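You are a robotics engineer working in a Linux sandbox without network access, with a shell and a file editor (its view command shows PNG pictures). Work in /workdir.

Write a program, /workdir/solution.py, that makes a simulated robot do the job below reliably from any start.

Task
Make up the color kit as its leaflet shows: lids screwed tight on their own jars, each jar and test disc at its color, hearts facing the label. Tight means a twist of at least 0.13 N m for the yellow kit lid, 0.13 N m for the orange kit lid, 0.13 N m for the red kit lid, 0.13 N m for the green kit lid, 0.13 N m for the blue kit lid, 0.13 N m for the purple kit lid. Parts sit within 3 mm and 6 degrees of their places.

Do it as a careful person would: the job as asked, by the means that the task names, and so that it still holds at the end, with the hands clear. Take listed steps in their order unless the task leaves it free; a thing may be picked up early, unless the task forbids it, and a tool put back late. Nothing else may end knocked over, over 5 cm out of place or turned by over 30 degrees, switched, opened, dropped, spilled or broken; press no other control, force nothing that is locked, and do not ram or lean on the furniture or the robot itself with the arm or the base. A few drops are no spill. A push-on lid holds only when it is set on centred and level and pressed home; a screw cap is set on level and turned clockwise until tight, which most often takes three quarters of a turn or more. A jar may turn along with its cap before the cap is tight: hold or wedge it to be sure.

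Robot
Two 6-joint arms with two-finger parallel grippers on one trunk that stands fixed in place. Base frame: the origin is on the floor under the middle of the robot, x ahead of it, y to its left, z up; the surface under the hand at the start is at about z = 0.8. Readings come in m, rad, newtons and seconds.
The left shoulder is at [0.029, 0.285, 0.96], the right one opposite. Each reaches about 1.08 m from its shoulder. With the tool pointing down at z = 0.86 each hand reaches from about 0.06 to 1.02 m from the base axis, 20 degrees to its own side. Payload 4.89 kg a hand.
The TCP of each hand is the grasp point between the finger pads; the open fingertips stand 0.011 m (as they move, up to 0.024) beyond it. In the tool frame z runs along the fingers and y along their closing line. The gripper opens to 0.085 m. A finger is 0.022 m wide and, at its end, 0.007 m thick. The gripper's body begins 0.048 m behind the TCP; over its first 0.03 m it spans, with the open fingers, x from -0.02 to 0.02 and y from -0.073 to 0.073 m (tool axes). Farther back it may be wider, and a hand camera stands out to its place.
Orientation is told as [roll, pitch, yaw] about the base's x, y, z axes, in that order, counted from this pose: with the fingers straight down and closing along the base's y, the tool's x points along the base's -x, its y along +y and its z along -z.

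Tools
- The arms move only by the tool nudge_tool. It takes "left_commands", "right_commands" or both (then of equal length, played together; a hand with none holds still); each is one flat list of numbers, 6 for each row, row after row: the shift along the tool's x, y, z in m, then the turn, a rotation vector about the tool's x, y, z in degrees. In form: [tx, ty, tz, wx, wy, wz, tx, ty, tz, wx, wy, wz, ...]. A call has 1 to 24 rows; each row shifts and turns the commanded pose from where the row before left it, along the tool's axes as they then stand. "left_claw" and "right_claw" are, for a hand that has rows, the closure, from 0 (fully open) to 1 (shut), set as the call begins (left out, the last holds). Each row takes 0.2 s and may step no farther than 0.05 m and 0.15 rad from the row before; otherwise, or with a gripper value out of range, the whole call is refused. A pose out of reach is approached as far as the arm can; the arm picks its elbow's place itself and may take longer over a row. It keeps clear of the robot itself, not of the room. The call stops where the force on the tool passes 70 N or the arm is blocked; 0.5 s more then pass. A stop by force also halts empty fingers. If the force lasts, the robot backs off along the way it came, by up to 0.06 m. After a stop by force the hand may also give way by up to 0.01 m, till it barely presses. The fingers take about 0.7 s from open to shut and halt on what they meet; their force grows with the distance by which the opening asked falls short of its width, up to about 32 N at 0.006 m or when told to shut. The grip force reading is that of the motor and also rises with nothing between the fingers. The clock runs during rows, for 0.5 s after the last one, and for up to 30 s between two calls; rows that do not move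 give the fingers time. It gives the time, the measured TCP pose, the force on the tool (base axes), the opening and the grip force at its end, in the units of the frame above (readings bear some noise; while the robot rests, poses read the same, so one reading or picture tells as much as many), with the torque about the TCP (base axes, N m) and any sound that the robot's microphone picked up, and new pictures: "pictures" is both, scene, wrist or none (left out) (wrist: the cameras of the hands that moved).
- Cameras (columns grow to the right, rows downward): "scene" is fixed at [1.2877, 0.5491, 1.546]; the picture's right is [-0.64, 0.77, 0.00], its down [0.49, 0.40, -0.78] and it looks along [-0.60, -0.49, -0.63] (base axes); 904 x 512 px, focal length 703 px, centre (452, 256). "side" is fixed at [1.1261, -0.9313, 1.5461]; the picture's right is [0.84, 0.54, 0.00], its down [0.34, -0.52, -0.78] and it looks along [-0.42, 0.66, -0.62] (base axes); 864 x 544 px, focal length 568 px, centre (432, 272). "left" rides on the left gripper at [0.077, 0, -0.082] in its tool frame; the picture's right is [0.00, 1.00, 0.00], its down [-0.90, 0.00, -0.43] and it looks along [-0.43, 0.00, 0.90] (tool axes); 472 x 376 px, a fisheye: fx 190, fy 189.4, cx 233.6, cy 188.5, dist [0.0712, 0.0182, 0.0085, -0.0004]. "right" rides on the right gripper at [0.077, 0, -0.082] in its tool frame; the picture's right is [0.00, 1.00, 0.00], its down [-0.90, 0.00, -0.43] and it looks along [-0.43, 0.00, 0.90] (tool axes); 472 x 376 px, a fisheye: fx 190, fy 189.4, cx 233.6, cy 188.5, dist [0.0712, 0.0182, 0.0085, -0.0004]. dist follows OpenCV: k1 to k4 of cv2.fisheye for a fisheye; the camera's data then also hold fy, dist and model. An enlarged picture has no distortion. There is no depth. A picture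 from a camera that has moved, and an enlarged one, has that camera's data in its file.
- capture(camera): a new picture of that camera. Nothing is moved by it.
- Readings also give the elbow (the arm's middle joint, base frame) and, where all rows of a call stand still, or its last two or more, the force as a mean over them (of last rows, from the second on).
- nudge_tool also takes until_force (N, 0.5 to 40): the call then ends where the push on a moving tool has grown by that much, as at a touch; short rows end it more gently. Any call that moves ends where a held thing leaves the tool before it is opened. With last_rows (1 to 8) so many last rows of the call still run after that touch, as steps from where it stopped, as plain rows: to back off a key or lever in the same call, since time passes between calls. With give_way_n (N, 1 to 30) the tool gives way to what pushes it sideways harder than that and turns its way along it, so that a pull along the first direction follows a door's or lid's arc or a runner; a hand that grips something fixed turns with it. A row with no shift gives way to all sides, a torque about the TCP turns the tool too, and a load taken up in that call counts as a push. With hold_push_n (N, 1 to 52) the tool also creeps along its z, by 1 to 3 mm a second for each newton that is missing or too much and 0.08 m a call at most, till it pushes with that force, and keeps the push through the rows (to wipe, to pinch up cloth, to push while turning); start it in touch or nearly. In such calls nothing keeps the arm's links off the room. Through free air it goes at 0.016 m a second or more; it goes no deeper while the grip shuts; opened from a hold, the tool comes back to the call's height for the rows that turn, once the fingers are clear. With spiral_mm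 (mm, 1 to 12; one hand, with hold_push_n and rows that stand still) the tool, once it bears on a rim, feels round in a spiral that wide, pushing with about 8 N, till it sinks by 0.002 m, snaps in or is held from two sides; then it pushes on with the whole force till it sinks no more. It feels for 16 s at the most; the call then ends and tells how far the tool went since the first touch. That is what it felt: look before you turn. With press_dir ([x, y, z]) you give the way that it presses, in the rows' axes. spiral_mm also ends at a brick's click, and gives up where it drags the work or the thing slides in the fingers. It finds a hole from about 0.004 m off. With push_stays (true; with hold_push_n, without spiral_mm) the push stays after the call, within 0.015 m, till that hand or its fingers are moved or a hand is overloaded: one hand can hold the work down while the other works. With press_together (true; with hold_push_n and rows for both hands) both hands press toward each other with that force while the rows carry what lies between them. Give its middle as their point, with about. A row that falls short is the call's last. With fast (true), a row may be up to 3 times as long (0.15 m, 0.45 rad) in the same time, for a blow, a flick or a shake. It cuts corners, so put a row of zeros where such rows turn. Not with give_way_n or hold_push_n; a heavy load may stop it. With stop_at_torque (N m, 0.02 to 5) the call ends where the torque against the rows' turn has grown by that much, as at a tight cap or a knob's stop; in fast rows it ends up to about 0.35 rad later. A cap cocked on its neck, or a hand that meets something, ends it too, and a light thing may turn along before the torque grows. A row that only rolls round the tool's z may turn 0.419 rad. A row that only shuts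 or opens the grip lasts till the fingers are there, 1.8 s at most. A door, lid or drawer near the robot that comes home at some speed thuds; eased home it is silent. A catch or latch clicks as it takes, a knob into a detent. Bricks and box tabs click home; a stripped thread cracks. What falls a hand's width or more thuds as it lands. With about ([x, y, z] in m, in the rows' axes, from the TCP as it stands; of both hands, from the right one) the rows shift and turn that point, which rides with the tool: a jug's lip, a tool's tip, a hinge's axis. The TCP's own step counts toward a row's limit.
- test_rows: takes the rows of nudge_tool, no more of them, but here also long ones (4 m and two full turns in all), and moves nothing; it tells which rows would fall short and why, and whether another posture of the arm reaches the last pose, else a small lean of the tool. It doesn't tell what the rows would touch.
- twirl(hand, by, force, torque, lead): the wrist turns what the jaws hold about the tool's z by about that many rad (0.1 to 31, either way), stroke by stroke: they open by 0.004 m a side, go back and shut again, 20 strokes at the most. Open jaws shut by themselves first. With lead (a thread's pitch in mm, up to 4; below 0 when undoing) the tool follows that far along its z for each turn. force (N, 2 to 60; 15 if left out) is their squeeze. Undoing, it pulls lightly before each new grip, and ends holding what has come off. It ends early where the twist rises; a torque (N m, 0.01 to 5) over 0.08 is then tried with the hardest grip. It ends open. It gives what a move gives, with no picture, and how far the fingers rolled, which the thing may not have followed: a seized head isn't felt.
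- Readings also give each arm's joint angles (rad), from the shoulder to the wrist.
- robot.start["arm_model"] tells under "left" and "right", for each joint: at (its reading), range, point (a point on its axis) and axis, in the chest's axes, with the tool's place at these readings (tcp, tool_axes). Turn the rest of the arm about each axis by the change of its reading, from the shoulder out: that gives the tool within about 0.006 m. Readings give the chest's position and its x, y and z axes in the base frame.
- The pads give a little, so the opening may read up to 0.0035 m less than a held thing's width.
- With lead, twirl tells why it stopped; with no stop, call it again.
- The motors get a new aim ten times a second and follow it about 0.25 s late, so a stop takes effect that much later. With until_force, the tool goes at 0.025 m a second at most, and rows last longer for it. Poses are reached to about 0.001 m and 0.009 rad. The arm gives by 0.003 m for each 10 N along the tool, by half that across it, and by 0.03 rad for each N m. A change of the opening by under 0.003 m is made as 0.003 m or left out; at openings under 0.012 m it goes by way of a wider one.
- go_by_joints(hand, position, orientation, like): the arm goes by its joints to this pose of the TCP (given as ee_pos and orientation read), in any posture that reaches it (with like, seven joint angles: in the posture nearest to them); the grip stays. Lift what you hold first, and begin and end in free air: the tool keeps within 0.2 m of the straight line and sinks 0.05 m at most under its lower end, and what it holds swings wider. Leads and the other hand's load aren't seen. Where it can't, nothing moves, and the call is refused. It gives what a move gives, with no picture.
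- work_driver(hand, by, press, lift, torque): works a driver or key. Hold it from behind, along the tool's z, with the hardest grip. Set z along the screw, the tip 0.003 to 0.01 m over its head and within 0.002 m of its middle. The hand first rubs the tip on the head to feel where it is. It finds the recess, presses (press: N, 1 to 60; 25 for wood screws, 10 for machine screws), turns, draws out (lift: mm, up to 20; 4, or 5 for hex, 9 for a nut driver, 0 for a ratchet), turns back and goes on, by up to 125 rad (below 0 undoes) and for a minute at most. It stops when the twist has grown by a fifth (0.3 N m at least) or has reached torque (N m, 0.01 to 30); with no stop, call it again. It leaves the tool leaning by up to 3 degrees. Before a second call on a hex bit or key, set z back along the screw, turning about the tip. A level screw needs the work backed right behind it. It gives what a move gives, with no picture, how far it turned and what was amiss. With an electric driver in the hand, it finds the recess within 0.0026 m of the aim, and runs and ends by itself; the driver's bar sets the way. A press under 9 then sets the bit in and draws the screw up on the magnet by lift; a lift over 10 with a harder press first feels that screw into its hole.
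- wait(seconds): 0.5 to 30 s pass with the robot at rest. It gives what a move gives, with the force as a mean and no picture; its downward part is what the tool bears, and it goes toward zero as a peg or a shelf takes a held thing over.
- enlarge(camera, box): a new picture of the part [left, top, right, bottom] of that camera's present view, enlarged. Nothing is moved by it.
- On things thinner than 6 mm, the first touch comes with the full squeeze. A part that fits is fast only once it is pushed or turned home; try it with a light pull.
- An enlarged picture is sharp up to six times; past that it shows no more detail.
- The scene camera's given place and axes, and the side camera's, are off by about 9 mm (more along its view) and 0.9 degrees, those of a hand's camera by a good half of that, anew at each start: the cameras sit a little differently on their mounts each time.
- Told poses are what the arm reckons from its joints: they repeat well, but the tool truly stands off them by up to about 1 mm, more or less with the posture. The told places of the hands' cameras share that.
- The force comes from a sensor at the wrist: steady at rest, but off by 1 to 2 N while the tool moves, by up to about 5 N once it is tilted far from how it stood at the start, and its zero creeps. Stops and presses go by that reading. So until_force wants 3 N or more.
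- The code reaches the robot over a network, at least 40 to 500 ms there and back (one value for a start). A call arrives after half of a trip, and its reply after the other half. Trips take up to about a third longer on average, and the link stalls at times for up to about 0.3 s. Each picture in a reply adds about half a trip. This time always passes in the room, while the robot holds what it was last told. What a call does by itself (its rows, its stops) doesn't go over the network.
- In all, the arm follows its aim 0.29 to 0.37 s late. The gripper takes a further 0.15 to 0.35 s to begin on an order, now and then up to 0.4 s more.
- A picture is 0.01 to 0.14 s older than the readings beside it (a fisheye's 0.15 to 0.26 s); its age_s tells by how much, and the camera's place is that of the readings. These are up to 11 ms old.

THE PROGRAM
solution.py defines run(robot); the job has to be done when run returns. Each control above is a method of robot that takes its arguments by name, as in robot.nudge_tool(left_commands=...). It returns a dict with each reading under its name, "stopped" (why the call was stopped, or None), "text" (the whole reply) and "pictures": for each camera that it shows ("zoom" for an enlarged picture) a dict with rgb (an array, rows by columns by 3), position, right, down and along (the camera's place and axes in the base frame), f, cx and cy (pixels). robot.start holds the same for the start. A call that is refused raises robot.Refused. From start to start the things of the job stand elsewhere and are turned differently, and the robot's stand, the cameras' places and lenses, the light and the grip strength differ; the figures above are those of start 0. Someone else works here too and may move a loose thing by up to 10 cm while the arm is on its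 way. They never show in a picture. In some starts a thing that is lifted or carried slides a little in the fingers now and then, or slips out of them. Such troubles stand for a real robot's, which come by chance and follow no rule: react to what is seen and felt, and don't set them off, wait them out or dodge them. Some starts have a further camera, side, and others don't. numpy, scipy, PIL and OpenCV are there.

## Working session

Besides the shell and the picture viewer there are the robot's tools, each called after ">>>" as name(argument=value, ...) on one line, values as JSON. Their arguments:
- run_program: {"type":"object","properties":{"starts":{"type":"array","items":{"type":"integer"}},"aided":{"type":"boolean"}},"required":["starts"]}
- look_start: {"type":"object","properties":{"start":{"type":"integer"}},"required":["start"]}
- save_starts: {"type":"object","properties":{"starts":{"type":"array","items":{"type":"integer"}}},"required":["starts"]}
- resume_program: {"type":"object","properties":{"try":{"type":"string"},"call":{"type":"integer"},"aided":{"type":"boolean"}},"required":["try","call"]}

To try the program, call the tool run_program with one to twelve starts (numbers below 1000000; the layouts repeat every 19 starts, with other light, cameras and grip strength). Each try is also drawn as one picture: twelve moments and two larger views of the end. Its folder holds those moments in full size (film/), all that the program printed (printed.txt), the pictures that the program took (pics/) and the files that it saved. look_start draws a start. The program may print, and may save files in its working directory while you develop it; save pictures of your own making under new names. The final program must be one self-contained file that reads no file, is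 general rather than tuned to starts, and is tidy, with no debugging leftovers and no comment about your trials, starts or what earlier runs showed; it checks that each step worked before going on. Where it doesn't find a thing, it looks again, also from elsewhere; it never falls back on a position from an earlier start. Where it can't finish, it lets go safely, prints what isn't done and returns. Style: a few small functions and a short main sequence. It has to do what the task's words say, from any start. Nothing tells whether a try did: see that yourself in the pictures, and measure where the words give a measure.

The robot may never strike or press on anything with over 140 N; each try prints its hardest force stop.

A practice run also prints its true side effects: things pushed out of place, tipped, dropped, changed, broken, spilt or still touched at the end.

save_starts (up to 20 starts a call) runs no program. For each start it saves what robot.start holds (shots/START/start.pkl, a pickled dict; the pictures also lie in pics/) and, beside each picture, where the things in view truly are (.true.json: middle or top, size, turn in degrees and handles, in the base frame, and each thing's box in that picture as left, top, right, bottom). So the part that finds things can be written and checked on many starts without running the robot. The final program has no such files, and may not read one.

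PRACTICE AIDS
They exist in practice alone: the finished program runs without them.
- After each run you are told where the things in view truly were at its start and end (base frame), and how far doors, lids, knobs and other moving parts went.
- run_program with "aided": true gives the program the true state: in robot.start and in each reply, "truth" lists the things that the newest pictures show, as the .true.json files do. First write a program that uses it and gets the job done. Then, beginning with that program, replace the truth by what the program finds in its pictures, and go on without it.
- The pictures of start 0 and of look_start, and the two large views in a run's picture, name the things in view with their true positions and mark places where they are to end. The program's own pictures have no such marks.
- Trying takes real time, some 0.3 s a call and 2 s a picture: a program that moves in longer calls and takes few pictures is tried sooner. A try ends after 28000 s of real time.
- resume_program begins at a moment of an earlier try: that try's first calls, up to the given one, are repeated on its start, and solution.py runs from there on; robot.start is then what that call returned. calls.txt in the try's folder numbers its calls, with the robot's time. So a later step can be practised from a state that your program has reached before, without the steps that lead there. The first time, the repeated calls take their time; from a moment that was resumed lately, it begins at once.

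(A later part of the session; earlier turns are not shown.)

```bash
cd /workdir; cat dev/p3.py
```

```text
# ---------------------------------------------------------------- the job

class Job:
    """The two arms, of which one works at a time, and what is known of the rack."""

    def __init__(self, robot):
        readings = dict(robot.start)
        self.arms = self.right, self.left = [Arm(robot, side, readings) for side in ('right', 'left')]
        self.arm, self.rack = None, None
        self.lookouts = list(LOOKOUTS)

    def use(self, arm):
        """Hands the table over to this arm."""
        if arm is not self.arm:
            next(other for other in self.arms if other is not arm).park()
            self.arm = arm
        return arm

    def arm_for(self, hands):
        """The left arm, which is clear of the leaflet, if it reaches these poses; else the one with the shorter way."""
        if self.left.reach(hands) < EASY_REACH:
            return self.left
        return min(self.arms, key=lambda arm: arm.reach(hands))

    def labels(self):
        return self.rack.point(list(LABELS.values()))

    def search_rack(self):
        """Finds the rack roughly, from where the hand is or else from higher up."""
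        for x, y in (None, None), (0.65, 0.0), (0.55, 0.12), (0.75, -0.1), (0.5, -0.1):
            if x is not None:
                self.arm.travel(pose((x, y, 1.1)))
            rack = spot_rack(self.arm.look())
            if rack:
                self.rack = rack
                return
        raise Trouble('the rack is not in sight')

    def calibrate(self):
        """Learns how the working arm's camera sits on its hand, from five views of the labels."""
        for _ in range(4):
            self.search_rack()
            sightings = []
            for yaw, y, z in (0, 0, 1.02), (np.pi / 2, 0, 0.9), (0, 0.07, 0.92), (0, -0.07, 0.92), (-np.pi / 2, 0, 0.9):
                self.arm.travel(pose(self.labels().mean(0) + 0.047 * heading(yaw) + (0, y, 0), yaw).at_height(z))
                view = self.arm.zoom(self.labels(), 0.035)
                self.rack = spot_rack(view) or self.rack
                sightings.append((view, read_labels(view, self.rack)))
            if all(len(marks) >= 4 for _, marks in sightings):
                mount, misfit = fit_mount(sightings, self.rack)
                if misfit < 0.3:
                    self.arm.mount = mount
                    return
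        raise Trouble(f'the {self.arm.side} camera could not be calibrated')

    def read_rack(self):
        """Measures the rack exactly, from where no jar or disc hides its labels."""
        for z in CLEAR_HEIGHT, CLEAR_HEIGHT, 0.98, 1.04:
            self.arm.travel(self.rack.carry(pose((0.037, 0.028, z - RACK_TOP))))
            view = self.arm.zoom(self.labels(), 0.035)
            marks = read_labels(view, self.rack)
            if len(marks) >= 3:
                self.rack = fit_rack(view, self.rack, marks)
                if np.abs(label_errors(view, self.rack, marks)).mean() < 0.4:
                    return
            self.search_rack()
        raise Trouble('the labels of the rack cannot be read')

    def rack_stands(self):
        """Tells whether some label is in sight, and those in sight are where the rack was last seen."""
        view = self.arm.zoom(self.labels(), 0.02)
        marks = read_labels(view, self.rack)
        return bool(marks) and np.abs(label_errors(view, self.rack, marks)).mean() < 1.0

    def sight(self, part, guesses, outline=None):
        """The frame near one of these guesses that fits an enlarged picture best, and its score; 1 or more is good.

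        A fit that keeps the guess's lean is favoured over one that is free to tilt.
        """
        view, fits = self.arm.zoom(guesses[0].centre, part.margin), []
        for guess, (freedom, favour) in itertools.product(guesses, ((1.0, 1.0), (0.1, 1.15))):
            frame, scores = fit_outline(view, outline or part.outline, part.shade, part.seen_from(guess, view.eye.centre),
                                        np.multiply(part.spread, (1, 1, 1, freedom, freedom, 1)))
            score = part.is_it(view, frame) * np.mean(scores) / part.least_score
            fits.append((score * favour, frame, score))
        return max(fits, key=lambda fit: fit[0])[1:]

    def side_of(self, frame):
        return 1 if frame.centre[1] > self.rack.centre[1] or not off_rack(self.rack, frame.centre) else -1

    def inspect(self, part, guess, least_score=1.0):
        """Measures a part from close by; None if it is not there."""
        self.arm.travel(part.viewpoint(guess, self.side_of(guess)), opening=0.07)
        frame, score = self.sight(part, [guess])
        return frame if score > least_score else None

    def search(self, part):
        """The part's rough frame and the clutter round it, from the first lookout that shows it."""
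        for x, y, z in list(self.lookouts):
            lookout = pose(self.rack.centre + (x, y, 0)).at_height(z)
            self.use(self.arm_for([lookout])).travel(lookout, opening=FULL_OPENING)
            view = self.arm.look()
            found = [patch for patch in candidates(view, self.rack, part) if part.tries or off_rack(self.rack, patch.centre)]
            fits = [self.sight(part, part.guesses(patch, view.eye.centre)) for patch in found[:5]]
            frame, score = max(fits, key=lambda fit: fit[1], default=(None, 0))
            if score > 1:
                self.lookouts.sort(key=lambda other: abs(other[1] - y))
                return frame, clutter(view, self.rack, frame)
        raise Trouble('not found')

    def choose_grip(self, part, frame):
        """The first of the part's grips with which one arm reaches both it and its seat; that arm takes over."""
        side = self.side_of(frame)
        for grip in part.grips:
            hands = [end.carry(grip) for end in (part.stances(frame, side)[0], part.seat(self.rack))]
            hands.append(part.viewpoint(frame, side))
            arm = self.arm_for(hands)
            if arm.reach(hands) < FULL_REACH:
                break
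        if arm is not self.arm:
            self.use(arm)
            self.read_rack()
        return grip

    def take(self, part, grasp):
        """Shuts the fingers on a part and lifts it."""
        arm, above = self.arm, grasp.backed(0.055)
        arm.move(above, opening=part.width + part.play)
        if arm.feel((above, 0.004), (grasp, 0.004)) and np.linalg.norm(arm.hand.centre - grasp.centre) > 0.002:
            raise Trouble('the fingers met something')
        arm.set_fingers(0)
        arm.move(arm.hand.shifted(0.02 * UP))
        self.check_hold(part)

    def pick(self, part):
        """Finds a part and lifts it; returns the hand's pose at the grasp and in the part's frame."""
        rough, obstacles = self.search(part)
        grip = self.choose_grip(part, rough)
        frame = self.inspect(part, rough)
        if not frame:
            raise Trouble('gone from where it was seen')
        grasps = rank_grasps([stance.carry(grip) for stance in part.stances(frame, self.side_of(frame))], obstacles)
        grasp = grasps[2 * part.tries % len(grasps)]
        part.tries += 1
        self.take(part, grasp)
        return grasp, part.held(frame, grip)

    def holds(self, part):
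        return max(part.width - 0.004, 0.0005) < self.arm.read('gripper_width') < part.width + 0.003

    def check_hold(self, part):
        if not self.holds(part):
            raise Trouble('not in the fingers')

    def lower(self, part, goal):
        """Lowers the held part to this pose of the hand, feeling round on a rim; tells whether it got there."""
        arm = self.arm
        arm.feel(*[(goal.shifted(z * UP), step) for z, step in ((0.03, 0.004), (0.012, 0.004), (-0.006, 0.002))])
        for rows, options, slack in (8, {}, 0.0015), (2, {'spiral_mm': 3}, part.slack):
            self.check_hold(part)
            if arm.hand.centre[2] > goal.centre[2] + slack:
                arm.push_down(rows, **options)
        return arm.hand.centre[2] < goal.centre[2] + part.slack

    def hover(self, part, held):
        """Carries the held part to a little above its seat."""
        self.arm.travel(part.seat(self.rack).carry(held).shifted(0.05 * UP))
        self.check_hold(part)

    def insert(self, part, held):
        """Lowers the held part into its seat; tells whether it went in."""
        arm = self.arm
        self.hover(part, held)
        if not self.rack_stands():
            self.read_rack()
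            self.hover(part, held)
        if part.held_outline:
            frame, score = self.sight(part, [arm.hand.carry(held.inverse())], part.held_outline)
            if score > 0.6:
                held = part.seen_from(frame, arm.hand.point(CAMERA_ON_HAND)).inverse().carry(arm.hand)
        return self.lower(part, part.seat(self.rack).carry(held))

    def let_go(self, part):
        self.arm.set_fingers(part.width + 0.009)
        self.arm.rise(CLEAR_HEIGHT)

    def put(self, part):
        """Takes a part to its seat; one that will not go in is set back."""
        grasp, held = self.pick(part)
        try:
            if not any(self.insert(part, held) for _ in range(3)):
                raise Trouble('it does not go into its place')
        except Trouble:
            if self.holds(part):
                self.arm.travel(grasp.shifted(0.02 * UP).backed(0.06))
                self.arm.move(grasp.shifted(0.03 * UP))
                self.lower(part, grasp)
            raise
        finally:
            self.let_go(part)

    def seated(self, part):
        """The part's frame if it sits in its place."""
        self.read_rack()
        seat = part.seat(self.rack)
        frame = self.inspect(part, seat, part.seated_score)
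        return frame if frame and part.sits(frame, seat) else None

    def stroke(self, frame, press):
        """Turns a lid clockwise under the fingertips, whose push also holds the jar; tells whether it is tight."""
        arm = self.arm
        top = pose(frame.point((0, 0, 0.029)), arm.middle_yaw + np.radians(162))
        arm.move(top.shifted(0.012 * UP), opening=0.024)
        if not arm.feel((top.shifted(0.008 * UP), 0.004), (top.shifted(-0.008 * UP), 0.002)):
            raise Trouble('the lid is gone')
        arm.play([np.zeros(6)] * 6, hold_push_n=press)
        stopped = arm.play([(0, 0, 0, 0, 0, 18)] * 18, hold_push_n=press, stop_at_torque=TIGHTENING_TWIST)
        arm.play([(0, 0, -0.025, 0, 0, 0)] * 2)
        return 'torque' in (stopped or '')

    def screw(self, lid):
        """Screws a lid down until two strokes in a row end at the tightening twist."""
        frame, stops = self.seated(lid), 0
        for press in 25, 40, 40, 40, 40, 40:
            if not frame:
                raise Trouble('not on its jar')
            stops = stops + 1 if self.stroke(frame, press) else 0
            if stops > 1 and frame.centre[2] < lid.seat(self.rack).centre[2] - 0.001:
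                return
            frame = self.inspect(lid, frame)
        raise Trouble('it does not get tight')

    def make(self, part):
        """Puts a part in its place and checks it there, trying again where a step fails."""
        for _ in range(ATTEMPTS):
            try:
                if not (part.tries and self.seated(part)):
                    self.put(part)
                if isinstance(part, Lid):
                    self.screw(part)
                if not self.seated(part):
                    raise Trouble('not in its place')
                part.done = True
                return
            except Trouble as trouble:
                print(f'{part}: {trouble}')
                self.arm.set_fingers(part.width + part.play)
                self.arm.rise(CLEAR_HEIGHT)

    def make_all(self, parts):
        """Makes the parts that are not done, then checks all again but the jars, for which their lids vouch."""
        for part in parts:
            lacks_jar = isinstance(part, Lid) and not any(
                isinstance(jar, Jar) and jar.color == part.color and jar.done for jar in parts)
            if not part.done and not lacks_jar:
                self.make(part)
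        for part in parts:
            part.done = part.done and (isinstance(part, Jar) or bool(self.seated(part)))


def run(robot):
    job = Job(robot)
    parts = [kind(color) for kind in (Jar, Lid, Disc) for color in SHADES] + [Bottle('green'), Block('graphite')]
    try:
        for arm in job.arms:
            job.use(arm)
            job.calibrate()
        job.read_rack()
        for _ in range(2):
            if not all(part.done for part in parts):
                job.make_all(parts)
        job.arm.park()
    except Trouble as trouble:
        print(trouble)
    undone = ', '.join(str(part) for part in parts if not part.done)
    print(f'Not done: {undone}.' if undone else 'The kit is made up.')
```

```bash
cd /workdir; cat dev/hooks.py; cat dev/ed.py; cat dev/t2.py; cat dev/t20.py; cat dev/t25.py; cat dev/t30.py; cat dev/t31.py; cat dev/t22.py; cat dev/x18.py
```

```text
# ======== development hooks
import time, pickle, json
T0=time.time(); N=[0]; NP=[0]; LAST={}
np.set_printoptions(suppress=True,linewidth=250)
def fr(f): return '%s y%.1f t%.1f'%((np.array(f.centre)*1000).round(1).tolist(),np.degrees(f.yaw),np.degrees(f.tilt))
def rl(f): return 'roll %.1f lean %.1f'%tuple(np.degrees(f.lean@turn(f.yaw*UP))[:2])
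LOG=open('log.txt','w')
def log(*a): print('[%d]'%N[0],*a,file=LOG,flush=True)
_print=print
def print(*a,**k):
    _print(*a,**k)
    if 'file' not in k: _print('[%d] !!'%N[0],*a,file=LOG,flush=True)
_call=Arm.call
def call(self,tool,**args):
    r=_call(self,tool,**args); N[0]+=1; h=self.side
    if tool in('capture','enlarge'):
        pic=list(r['pictures'].values())[0]; NP[0]=N[0]
        cv2.imwrite('p%04d.png'%N[0],pic['rgb'][:,:,::-1])
        pickle.dump(dict(pic={k:v for k,v in pic.items() if k!='rgb'},gains=self.gains,mount=self.mount,side=h,rack=tuple(LAST['job'].rack or ()),readings={k:v for k,v in self.readings.items() if k not in('pictures','arm_model')}),open('p%04d.pkl'%N[0],'wb'))
        for k in [k for k in LAST if k!='job']: del LAST[k]
        for t in r.get('truth',[]): LAST[t['name']]=t
    else:
        opts={k:v for k,v in args.items() if k in('until_force','hold_push_n','stop_at_torque','spiral_mm')}
        extra=[x[:110] for x in r['text'].split('\n') if x and not x.startswith(('hardest','stops so','truth','left_','right_','left j','right j','chest','clock','stopped'))]
        if tool=='wait': pass
        elif opts or r['stopped'] or extra or len(args.get(h+'_commands',[]))==6 and h+'_claw' in args:
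            log('   ',h[0],list(opts.values()),fr(self.hand),'F',r[h+'_force'],'Tz',r[h+'_torque'][2],'w',r[h+'_gripper_width'],(r['stopped'] or '').replace('stopped in ','').replace(h+' hand','').replace('the force on the tool changed','F')[:40],extra or '')
    return r
Arm.call=call
_fit=fit_outline
def fit_outline(view,outline,color,guess,spread,count=300):
    f,s=_fit(view,outline,color,guess,spread,count)
    if 0: log('    fit',color,fr(f),np.round(s,2),'d',((f.centre-guess.centre)*1000).round(1))
    return f,s
_mount=fit_mount
def fit_mount(s,r):
    m,e=_mount(s,r); log('mount',m.round(4),round(e,2),[len(k) for _,k in s]); return m,e
def tname(part):
    k=type(part).__name__
    return {'Jar':'%s kit jar','Lid':'%s kit lid','Disc':'%s test disc','Block':'%s block','Bottle':'%s kit bottle'}[k]%part.color
def wrapm(name):
    f=getattr(Job,name)
    def g(self,*a,**k):
        LAST['job']=self
        if name=='make':
            log('==',a[0],'clock',self.arm.readings['clock'],'real %.0f'%(time.time()-T0))
            json.dump(dict(part=str(a[0]),rack=[*self.rack.centre[:2],self.rack.yaw],arm=self.arm.side,arms={s:[x.gains.tolist(),x.mount.tolist()] for x in self.arms for s in [x.side]}),open('state%04d.json'%N[0],'w'))
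        r=f(self,*a,**k)
        if name=='read_rack':
            t=LAST.get('color kit rack'); log('  rack',fr(self.rack),t and (t['centre'],t['yaw']))
        if name=='sight':
            t=LAST.get(tname(a[0])); log('  sight %.1f'%r[1],fr(r[0]),rl(r[0]) if isinstance(a[0],Disc) else '',t and ('true',(np.array(t['centre'])*1000).round().tolist(),t['yaw'],t.get('tilt')) or '')
        if name=='take': log('  grasp',self.arm.side,fr(a[1]),'reach %.2f'%self.arm.reach([a[1]]))
        if name=='seated': log('  seated',a[0],bool(r),r and (a[0].seat(self.rack).local(r.centre)*1000).round(1))
        if name in('insert','stroke','rack_stands'): log('  '+name,r)
        return r
    setattr(Job,name,g)
for n in('make','read_rack','sight','seated','insert','stroke','calibrate','pick','take','rack_stands'): wrapm(n)
def restore(robot,state,first):
    for s in('left','right'):
        robot.start.setdefault('pictures',{})
    job=Job.__new__(Job); readings=dict(robot.start); job.arms=[]; LAST['job']=job
    for s in('right','left'):
        a=Arm.__new__(Arm); a.robot,a.side,a.readings=robot,s,readings; a.sign=1 if s=='left' else -1
        a.shoulder=np.array([0.06,0.42*a.sign,0.96]); a.gains,a.mount=map(np.array,state['arms'][s]); job.arms.append(a)
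        a.first_picture=robot.capture(camera=s)['pictures'][s]; a.first_hand=hand_in(readings,s); N[0]+=1
    N[0]+=first
    job.arm=job.arms[state['arm']=='left']; job.rack=rack_at(*state['rack']); job.lookouts=list(LOOKOUTS)
    return job
def ed(name,*pairs):
    p=f'/workdir/dev/{name}.py'; s=open(p).read()
    for a,b in zip(pairs[::2],pairs[1::2]):
        if isinstance(a,tuple):
            i=s.index(a[0]); j=s.index(a[1],i); s=s[:i]+b+s[j:]
        else:
            assert s.count(a)==1,(name,s.count(a),a); s=s.replace(a,b)
    open(p,'w').write(s)
import sys,pickle; sys.path.insert(0,'/workdir/dev')
src=''.join(open(f'/workdir/dev/{n}.py').read() for n in('p1','p2','p3')); exec(src)
np.set_printoptions(suppress=True,linewidth=200)
def load(f):
    d=pickle.load(open(f,'rb'))
    if 'rgb' not in d['pic']: d['pic']['rgb']=cv2.imread(f[:-3]+'png')[:,:,::-1]
    v=View(d['pic'],d['gains'],d['mount']); v.d=d; return v
if __name__=='__main__':
  for f in ('011_start6/lsurvey','011_start6/rsurvey','011_start10/rsurvey','011_start10/lsurvey'):
    v=load(f'/workdir/runs/{f}.pkl'); r=spot_rack(v); print(f,r.centre)
    for part in [Jar(c) for c in HUES]+[Disc('red'),Disc('green'),Block('graphite'),Bottle('green')]:
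        print('  ',part,[((p.centre-r.centre)[:2]*1000).round().astype(int).tolist() for p in candidates(v,r,part)])
from t2 import *
import glob,re
R='/workdir/runs/'
def tr(v,n): return ([t for t in v.d['readings'].get('truth',[]) if t['name']==n]+[None])[0]
def sights(run,kind):
    """(file,part,score,line)"""
    part=None; out=[]; L=open(R+run+'/log.txt').read().split('\n')
    for i,l in enumerate(L):
        m=re.match(r'\[(\d+)\] == (\w+ \w+)',l)
        if m: part=m[2]
        m=re.match(r'\[(\d+)\]   sight ([-\d.]+)',l)
        if m:
            p=part; n=re.search(r'seated (\w+ \w+)',L[i+1])
            if n: p=n[1]
            if p and kind in p: out.append((R+run+'/p%04d.pkl'%int(m[1]),p,float(m[2]),l,bool(n)))
    return out
RUNS=[r.split('/')[-1] for r in sorted(glob.glob(R+'019_*'))]
if __name__=='__main__':
  for run in RUNS:
    for f,p,s,l,se in sights(run,'block')[:3]:
        v=load(f); t=tr(v,'graphite block')
        if not t: continue
        fr=pose(t['centre'],np.radians(t['yaw']+90)); rgb=v.sample(fr.point(level_grid(0.006*UP,(0.028,0.003),0.001)))
        hsv=cv2.cvtColor(rgb,cv2.COLOR_RGB2HSV).reshape(-1,3)
        print(run[4:],f[-8:-4],s,'rgb',np.median(rgb.reshape(-1,3),0).round(2),'v',np.percentile(hsv[:,2],[5,95]).round(2),'sv',np.percentile(hsv[:,2]*hsv[:,1],[5,95]).round(2),'r-b',np.percentile(rgb[...,0]-rgb[...,2],[5,95]).round(2))
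from t22 import *
import collections
def tname(p):
    c,k=p.split(); return {'jar':'%s kit jar','lid':'%s kit lid','disc':'%s test disc','block':'%s block','bottle':'%s kit bottle'}[k]%c
def mk(p):
    c,k=p.split(); return globals()[k.capitalize()](c)
def steps(run):
    """(kind of look, file, part, score, frame line)"""
    L=open(R+run+'/log.txt').read().split('\n'); part=None; out=[]
    for i,l in enumerate(L):
        m=re.match(r'\[(\d+)\] == (\w+ \w+)',l)
        if m: part=m[2]
        m=re.match(r'\[(\d+)\]   sight ([-\d.]+) \[(.*?)\] y(\S+) t(\S+)',l)
        if m:
            n=re.search(r'seated (\w+ \w+)',L[i+1]); f=R+run+'/p%04d.pkl'%int(m[1]); c=np.array(eval(m[3]))/1000
            d=pickle.load(open(f,'rb')); h=d['readings'][d['side']+'_ee_pos'][2]
            kind='seat' if n else 'held' if c[2]>0.86 else 'far' if h>0.98 else 'near'
            out.append((kind,f,n[1] if n else part,float(m[2]),c,float(m[5])))
    return out
if __name__=='__main__':
    A=[s for run in RUNS for s in steps(run)]; pickle.dump(A,open('/workdir/v/steps19.pkl','wb'))
    G=collections.defaultdict(list)
    for kind,f,p,s,c,t in A: G[p.split()[1],kind].append(s)
    for k in sorted(G):
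        s=np.sort(G[k]); print(k,len(s),'<0.5:',(s<0.5).sum(),s[s>=0.5][:16])
from t26 import *
t=np.radians(np.arange(0,360,5))
HEART=0.000445*np.c_[0*t,16*np.sin(t)**3,13*np.cos(t)-5*np.cos(2*t)-2*np.cos(3*t)-np.cos(4*t)]+(0.001,0,0.0011)
HEART=HEART[np.abs(HEART[:,1])>0.0003]
def heart_roll(view,frame):
    rolls=np.radians(np.arange(-180,180,2)); lines=HEART@turn(rolls[:,None]*LEVEL[0]).transpose(0,2,1)
    shifts=itertools.product([0],*[np.arange(-0.002,0.0021,0.0004)]*2); shifts=list(shifts)
    light=np.array([np.log(view.sample(frame.point(lines+s)).max(-1)+0.02).mean(1) for s in shifts])
    return rolls[light.min(0).argmin()],np.median(light)-light.min(),shifts[light.min(1).argmin()]
def data(kind):
    for k,f,p,s,c,t in A:
        if k==kind and 'disc' in p and s>0.45:
            v=load(f); T=tr(v,tname(p))
            if T and np.linalg.norm(c-T['centre'])<0.012: yield v,mk(p),T,f
if __name__=='__main__':
 for kind,step in ('near',1),('seat',3),('far',2):
  D=list(data(kind))[::step]
  for r,x,a0,a1 in (0.01587,-0.0005,-10,190),(0.01587,-0.001,30,190),(0.01587,0,-10,190):
    E=[]
    for v,part,T,fn in D:
        y=np.radians(T['yaw']+270); g=pose(np.array(T['centre'])+(0.002,0.001,0),y+0.02).at_height(0.827 if kind=='seat' else 0.826)
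        f,s=fit_outline(v,[(None,arc(r,x,a0,a1)[:,[2,0,1,5,3,4]])],part.shade,g,(0.004,0.004,0.0002,0.001,0.06,0.1),150)
        ro,d,sh=heart_roll(v,f); lean=np.degrees(np.arcsin(f.axes[2,0])); ro=np.degrees(ro)
        E.append(np.r_[(f.centre-T['centre'])[:2]*1000,np.degrees(wrap(f.yaw-y)),lean,ro,np.hypot(ro,lean)-T['tilt'],100*s[0],100*d,np.array(sh[1:])*1000])
    e=np.array(E); print(kind,len(e),x,a0,'mean',e.mean(0).round(1),'sd',e.std(0).round(1),'min s,d',np.sort(e[:,6])[:3].round(),np.sort(e[:,7])[:3].round(),flush=True)
from t30 import *
def heart_roll(view,frame):
    rolls=np.radians(np.arange(-180,180,2)); lines=HEART@turn(rolls[:,None]*LEVEL[0]).transpose(0,2,1)
    depth=[]
    for shift in itertools.product([0],*[np.linspace(-0.0012,0.0012,7)]*2):
        inner,line,outer=(view.sample(frame.point(lines*(1,k,k)+shift)).max(-1)+0.02 for k in (0.8,1,1.2))
        depth.append(np.log(np.minimum(inner,outer)/line).mean(1))
    depth=np.max(depth,0)
    return rolls[depth.argmax()],depth.max()
O=[(None,arc(0.01587,0,-10,190)[:,[2,0,1,5,3,4]])]
if __name__=='__main__':
 for kind,step in ('near',1),('seat',2),('far',2):
    E=[]
    for v,part,T,fn in list(data(kind))[::step]:
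        y=np.radians(T['yaw']+270); g=pose(np.array(T['centre'])+(0.002,0.001,0),y+0.02).at_height(0.827 if kind=='seat' else 0.826)
        f,s=fit_outline(v,O,part.shade,g,(0.004,0.004,0.0002,0.001,0.06,0.1),150)
        ro,d=heart_roll(v,f); lean=np.degrees(np.arcsin(f.axes[2,0])); ro=np.degrees(ro)
        E.append(np.r_[lean,ro,np.hypot(ro,lean)-T['tilt'],100*s[0],100*d])
        if abs(E[-1][2])>5: print(fn[14:],part,E[-1].round(),T['tilt'])
    e=np.array(E); print(kind,len(e),'mean',e.mean(0).round(1),'sd',e.std(0).round(1),'min s,d',np.sort(e[:,3])[:4].round(),np.sort(e[:,4])[:4].round(),flush=True)
 E=[]
 for k,f,p,s,c,t in [a for a in A if a[0] in('far','near') and a[2].split()[1] in('jar','lid') and a[3]>1.6][::8]:
    v=load(f); part=Disc(p.split()[0]); g=part.seen_from(pose(c).at_height(0.826),v.eye.centre); g=Frame(g.centre,facing(UP,v.eye.centre-c))
    fr,s=fit_outline(v,O,part.shade,g,(0.004,0.004,0.0002,0.001,0.06,0.1),150); E.append((p[-3:],round(100*s[0]),round(100*heart_roll(v,fr)[1])))
 print(sorted(E,key=lambda e:-e[2])[:10])
from t20 import *
from mont import mont
def draw(im,v,outline,f,col,k=1):
    for _,rows in outline:
        for p in v.project(f.point(rows[:,:3])): cv2.circle(im,tuple(int(q) for q in ((p+0.5)*k-0.5)*16),16,col,-1,cv2.LINE_AA,4)
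def closeups(runs=RUNS):
    for run in runs:
        S=sights(run,'disc')
        for c in SHADES:
            s=[x for x in S if x[1]==c+' disc']; k=[i for i,x in enumerate(s) if x[4]][0]
            yield run,c,s[k-1],s[k],s[-1]
def parse(l):
    m=re.search(r'sight \S+ \[(.*?)\] y(\S+) t\S+ roll (\S+) lean (\S+)',l); y=np.radians(float(m[2]))
    return pose(np.array(eval(m[1]))/1000,y,turn(y*UP)@np.radians([float(m[3]),float(m[4]),0]))
if __name__=='__main__':
  ims=[]
  for run,c,a,b,_ in closeups(['019_start22','019_start27']):
    if c not in('purple','green','yellow'): continue
    v=load(a[0]); t=tr(v,c+' test disc'); y=np.radians(t['yaw']+270)
    T=pose(t['centre'],y,turn(y*UP)@np.radians([0,-6,0]))
    im=cv2.resize((v.rgb[:,:,::-1]*255).astype(np.uint8),None,fx=2,fy=2,interpolation=cv2.INTER_CUBIC)
    draw(im,v,Disc.outline,T,(255,255,0),2); draw(im,v,Disc.outline,parse(a[3]),(0,255,255),2)
    u=(v.project(T.centre)*2).astype(int); ims.append(im[u[1]-250:u[1]+250,u[0]-250:u[0]+250]); print(v.rgb.shape,v.eye.centre-T.centre)
  mont(ims,'/workdir/v/m.png',3,500)


def run(robot):
    job = Job(robot)
    parts = [Disc(color) for color in SHADES] + [Block('graphite'), Bottle('green')]
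    for arm in job.arms:
        job.use(arm)
        job.calibrate()
    for part in parts:
        job.make(part)
    job.arm.park()
    print([str(p) for p in parts if not p.done])
```

View /workdir/start0/pics/000_scene.png

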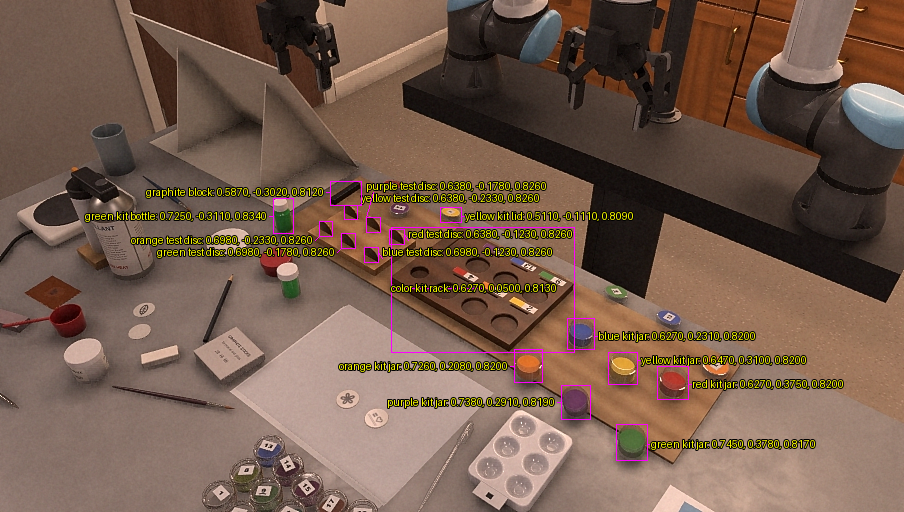

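```bash
cd /workdir; ls runs | tail -30; ls runs/019_start21 | grep -v '^p0\|^state' ; ls shots; nproc; cat dev/t26.py; cat dev/mont.py; cat dev/t17.py; cat dev/k12.py; cat dev/kin.py
```

```text
011_start6
012_start0
012_start6
013_start0
013_start6
014_start6
015_start0
016_start0
017_start1
017_start4
017_start5
017_start7
018_start13
018_start14
018_start18
018_start4
018_start7
018_start8
019_start21
019_start22
019_start24
019_start26
019_start27
019_start28
019_start30
019_start31
019_start34
019_start35
019_start36
019_start42
calls.txt
film
film.png
log.txt
pics
printed.txt
solution.py
0
1
10
11
12
13
14
15
16
17
18
2
3
4
5
6
7
8
9
2
from t25 import *
A=pickle.load(open('/workdir/v/steps19.pkl','rb'))
H=[a for a in A if a[0]=='held' and 'jar' in a[2]]
def expected(v):
    h=hand_in(v.d['readings'],v.d['side']); return h.carry(Jar.grips[0].inverse())
if __name__=='__main__':
  ims=[]; E=[]
  for i,(k,f,p,s,c,t) in enumerate(H):
    v=load(f); T=tr(v,tname(p)); g=expected(v)
    if T: E.append(np.r_[(c-T['centre'])*1000,(g.centre-T['centre'])*1000,t,T['tilt']])
    if i%10==3:
        im=np.ascontiguousarray((v.rgb[:,:,::-1]*255).astype(np.uint8)); draw(im,v,Jar.held_outline,Jar('red').seen_from(pose(T['centre']),v.eye.centre),(0,255,255)); ims.append(im)
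  E=np.array(E); print('mean',E.mean(0).round(1),'sd',E.std(0).round(1),'max',np.abs(E-E.mean(0)).max(0).round(1)); print(np.sort(E[:,6]).round()[-20:],np.sort(E[:,7])[-8:])
  mont(ims[:8],'/workdir/v/m.png',4,380)
import sys,cv2,numpy as np,os
def mont(files,out,cols=3,size=None,lab=True):
    ims=[cv2.imread(f) if isinstance(f,str) else f for f in files]
    if size: ims=[cv2.resize(i,None,fx=size/max(i.shape[:2]),fy=size/max(i.shape[:2]),interpolation=cv2.INTER_CUBIC) for i in ims]
    H=max(i.shape[0] for i in ims);W=max(i.shape[1] for i in ims)
    rows=(len(ims)+cols-1)//cols
    o=np.zeros((H*rows,W*cols,3),np.uint8)
    for k,i in enumerate(ims):
        if i.ndim==2: i=cv2.cvtColor(i,cv2.COLOR_GRAY2BGR)
        i=i.copy()
        if lab and isinstance(files[k],str): cv2.putText(i,os.path.basename(files[k])[:-4],(4,16),0,0.55,(0,255,255),1)
        o[k//cols*H:k//cols*H+i.shape[0],k%cols*W:k%cols*W+i.shape[1]]=i
    cv2.imwrite(out,o)
if __name__=='__main__':
    mont(sys.argv[3:],'/workdir/v/m.png',int(sys.argv[1]),int(sys.argv[2]) or None)
from t2 import *
import json,glob
def truth(s):
    T={}
    for f in glob.glob(f'../shots/{s}/pics/*.true.json'):
        x=json.load(open(f)); x=x if isinstance(x,list) else x.get('things',x)
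        for t in x: T[t['name']]=t
    return T
reach=lambda s,H:max(np.linalg.norm(h.point(0.26*UP)-[0.06,0.42*s,0.96]) for h in H)
for s in range(19):
    T=truth(s); r=T['color kit rack']; rack=rack_at(*r['centre'][:2],np.radians(r['yaw']+90)); out=[]
    for p,n in [(Disc(c),c+' test disc') for c in SHADES]+[(Bottle('green'),'green kit bottle'),(Block('graphite'),'graphite block'),(Lid('yellow'),'yellow kit lid')]:
        t=T[n]; f=pose(t['centre'],np.radians(t['yaw']-90))
        for i,g in enumerate(p.grips):
            H=[e.carry(g) for e in (p.stances(f,-1)[0],p.seat(rack))]+[p.viewpoint(f,-1)]
            a=1 if reach(1,H)<0.88 or reach(1,H)<reach(-1,H) else -1
            if reach(a,H)<0.895: break
        out.append('%s%s%.2f/%.2f'%('LR'[a<0],"' "[i==0],reach(a,H),reach(a,[p.viewpoint(p.seat(rack),1),rack.carry(pose((0.037,0.028,0.1)))])))
    print('%2d'%s,*out,'look',*['%.2f'%reach(1,[pose(rack.centre+(x,y,0)).at_height(z)]) for x,y,z in LOOKOUTS])
from k6 import *
import kin
xs=(-0.045,-0.02,0.0,0.02,0.04)
print(xs)
for a in (0,10,15,20,25,30): print('block ends lean',a,[worst((x,-0.356,0.8135),d(-90),L(a,90),0.085,(0,0.03,0.06,0.1),0.016) for x in xs])
for a in (15,25): print('block ends lean toward 110',a,[worst((x,-0.356,0.8135),d(-90),L(a,110),0.085,(0,0.03,0.06,0.1),0.016) for x in xs])
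def left(rack,rel,ax,opening,back):
    tree=cKDTree(leaflet(rack)); place=np.array(rel)+[rack[0],rack[1],0]+back*ax[:,2]
    q,e=ik('left',place,ax@TOOL_DOWN,-3.0 if ax[0,0]<0 else 0)
    c=min((tree.query(pts)[0].min()-r,n) for n,pts,r in spheres('left',q,opening)); return '%4.0f %s %.3f'%(c[0]*1000,c[1],e),q.round(2)
for p in (30,35,45):
  for r in (0,8,12):
    ax=turn(np.pi*UP)@turn(d([r,p,0]))
    print(p,r,ax[:,2].round(2),left((0.571,0.056),(0.145,-0.346,0.812),ax,0.04,0.022),left((0.571,0.056),(0.145,-0.346,0.812),ax,0.04,0.08)[0])
import sys,pickle,numpy as np
sys.path.insert(0,'/workdir/dev')
from core_old import *
M=pickle.load(open('/workdir/shots/6/start.pkl','rb'))['arm_model']
def fk(side,q):
    m=M[side]; R=np.eye(3); t=np.zeros(3); P=[];A=[]
    for a,p,d in zip(m['axis'],m['point'],q-np.array(m['at'])):
        a=np.array(a);p=np.array(p); P.append(R@p+t); A.append(R@a)
        Rj=turn(a*d); t=t+R@(p-Rj@p); R=R@Rj
    T=np.array(m['tool_axes']).T
    return np.array(P)+[0,0,.96],np.array(A),R@m['tcp']+t+[0,0,.96],R@T
def ik(side,place,axes,yaw):
    m=M[side]; q0=np.array(m['at']); q0[6]+= yaw*(1 if side=='left' else -1)
    def f(q):
        _,_,p,R=fk(side,q); return np.r_[p-place,0.2*Rotation.from_matrix(R@axes.T).as_rotvec(),q[2]]
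    s=least_squares(f,q0); return s.x,np.abs(s.fun).max()
def seg(a,b,n=14): return a+(b-a)*np.linspace(0,1,n)[:,None]
def spheres(side,q,opening):
    P,A,p,R=fk(side,q); out=[]
    lat=unit(P[5]-P[4]); 
    out+=[('fore',seg(P[3],P[4],30),0.04),('w1',seg(P[4]-0.025*lat,P[5]+0.01*lat),0.042)]
    d=unit(P[6]-P[5]); z=R[:,2]
    out+=[('w2',seg(P[5]-0.02*d,P[6]),0.042),('w3',seg(P[6]-0.02*z,p-0.12*z),0.042),('body',seg(p-0.12*z,p-0.09*z),0.04)]
    o=opening/2
    for s in(-1,1):
        for x in (-0.009,0.009):
            pts=[(o+0.003,tip_reach(opening)-0.004),(o+0.003,-0.005),(o+0.0255,tip_reach(opening)-0.04),(0.060,-0.072),(0.03,-0.085)]
            for a,b in zip(pts,pts[1:]): out.append(('fing',seg(p+R@[x,s*a[0],a[1]],p+R@[x,s*b[0],b[1]],8),0.005))
    out.append(('cam',seg(p+R@[0.03,0,-0.11],p+R@[0.08,0,-0.1]),0.025))
    return out
def leaflet(rack):
    e=seg(np.array([-0.107,-0.412,0.80]),np.array([0.047,-0.40,1.075]),60)
    pts=np.concatenate([e-[0,y,0] for y in np.arange(0,0.4,0.005)])
    g=[np.array([x,-0.47,z]) for z in np.arange(0.8,1.0,0.01) for x in np.arange(-0.107+0.56*(z-0.8),0.08-0.35*(z-0.8),0.01)]
    return np.r_[pts,g]+[rack[0],rack[1],0]
from scipy.spatial import cKDTree
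def clearance(rack,rel,yaw,lean,opening,tip=False):
    tree=cKDTree(leaflet(rack)); ax=tool_axes(yaw,lean); place=np.array(rel)+[rack[0],rack[1],0]
    if tip: place=place-ax[:,2]*tip
    q,e=ik('right',place,ax,yaw)
    c=min((tree.query(pts)[0].min()-r,n) for n,pts,r in spheres('right',q,opening))
    return '%4.0f %-4s%s'%(c[0]*1000,c[1],'!' if e>1e-3 else ' ')
if __name__=='__main__':
  d=np.radians
  leans={'0':(0,0),'y10':(10,90),'y20':(20,90),'y30':(30,90),'y40':(40,90),'-x20':(20,180),'+x20':(20,0),'-x+y30':(30,135),'+x+y30':(30,45)}
  print(' '*40,*['%-10s'%k for k in leans])
  for rack,rel,yaw,op in [((0.527,-0.05),(0.06,-0.348,0.85),-90,.045),((0.683,0.0),(0.06,-0.348,0.85),-90,.045),((0.627,0.05),(0.098,-0.361,0.85),-90,.045),((0.677,0.1),(0.093,-0.349,0.85),-90,.045),((0.527,0.0),(0.094,-0.356,0.85),-90,.045),((0.627,-0.05),(0.036,-0.344,0.85),-90,.045),((0.546,-0.033),(0.105,-0.363,0.85),-90,.045),((0.571,0.056),(0.14,-0.346,0.806),0,.045),((0.577,0),(-0.047,-0.306,0.85),-90,.045),
     ((0.527,-0.05),(-0.04,-0.352,0.808),0,.024),((0.527,-0.05),(-0.018,-0.352,0.808),0,.024),((0.527,-0.05),(-0.018,-0.352,0.823),0,.024),((0.677,0.1),(-0.018,-0.352,0.808),0,.024),((0.527,-0.05),(0.071,-0.283,0.83),-90,.02),((0.677,0.1),(0.071,-0.283,0.83),-90,.02),((0.677,0.1),(0.071,-0.283,0.83),90,.02),((0.527,-0.05),(-0.066,-0.29,0.808),0,.055),((0.527,-0.05),(-0.066,-0.29,0.808),90,.055)]:
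    print('%-40s'%str((rack,rel,yaw)).replace(' ',''),*[clearance(rack,rel,d(yaw),lean_to(UP*np.cos(d(a))+heading(d(h))*np.sin(d(a))),op,tip=0.022) for a,h in leans.values()])
```

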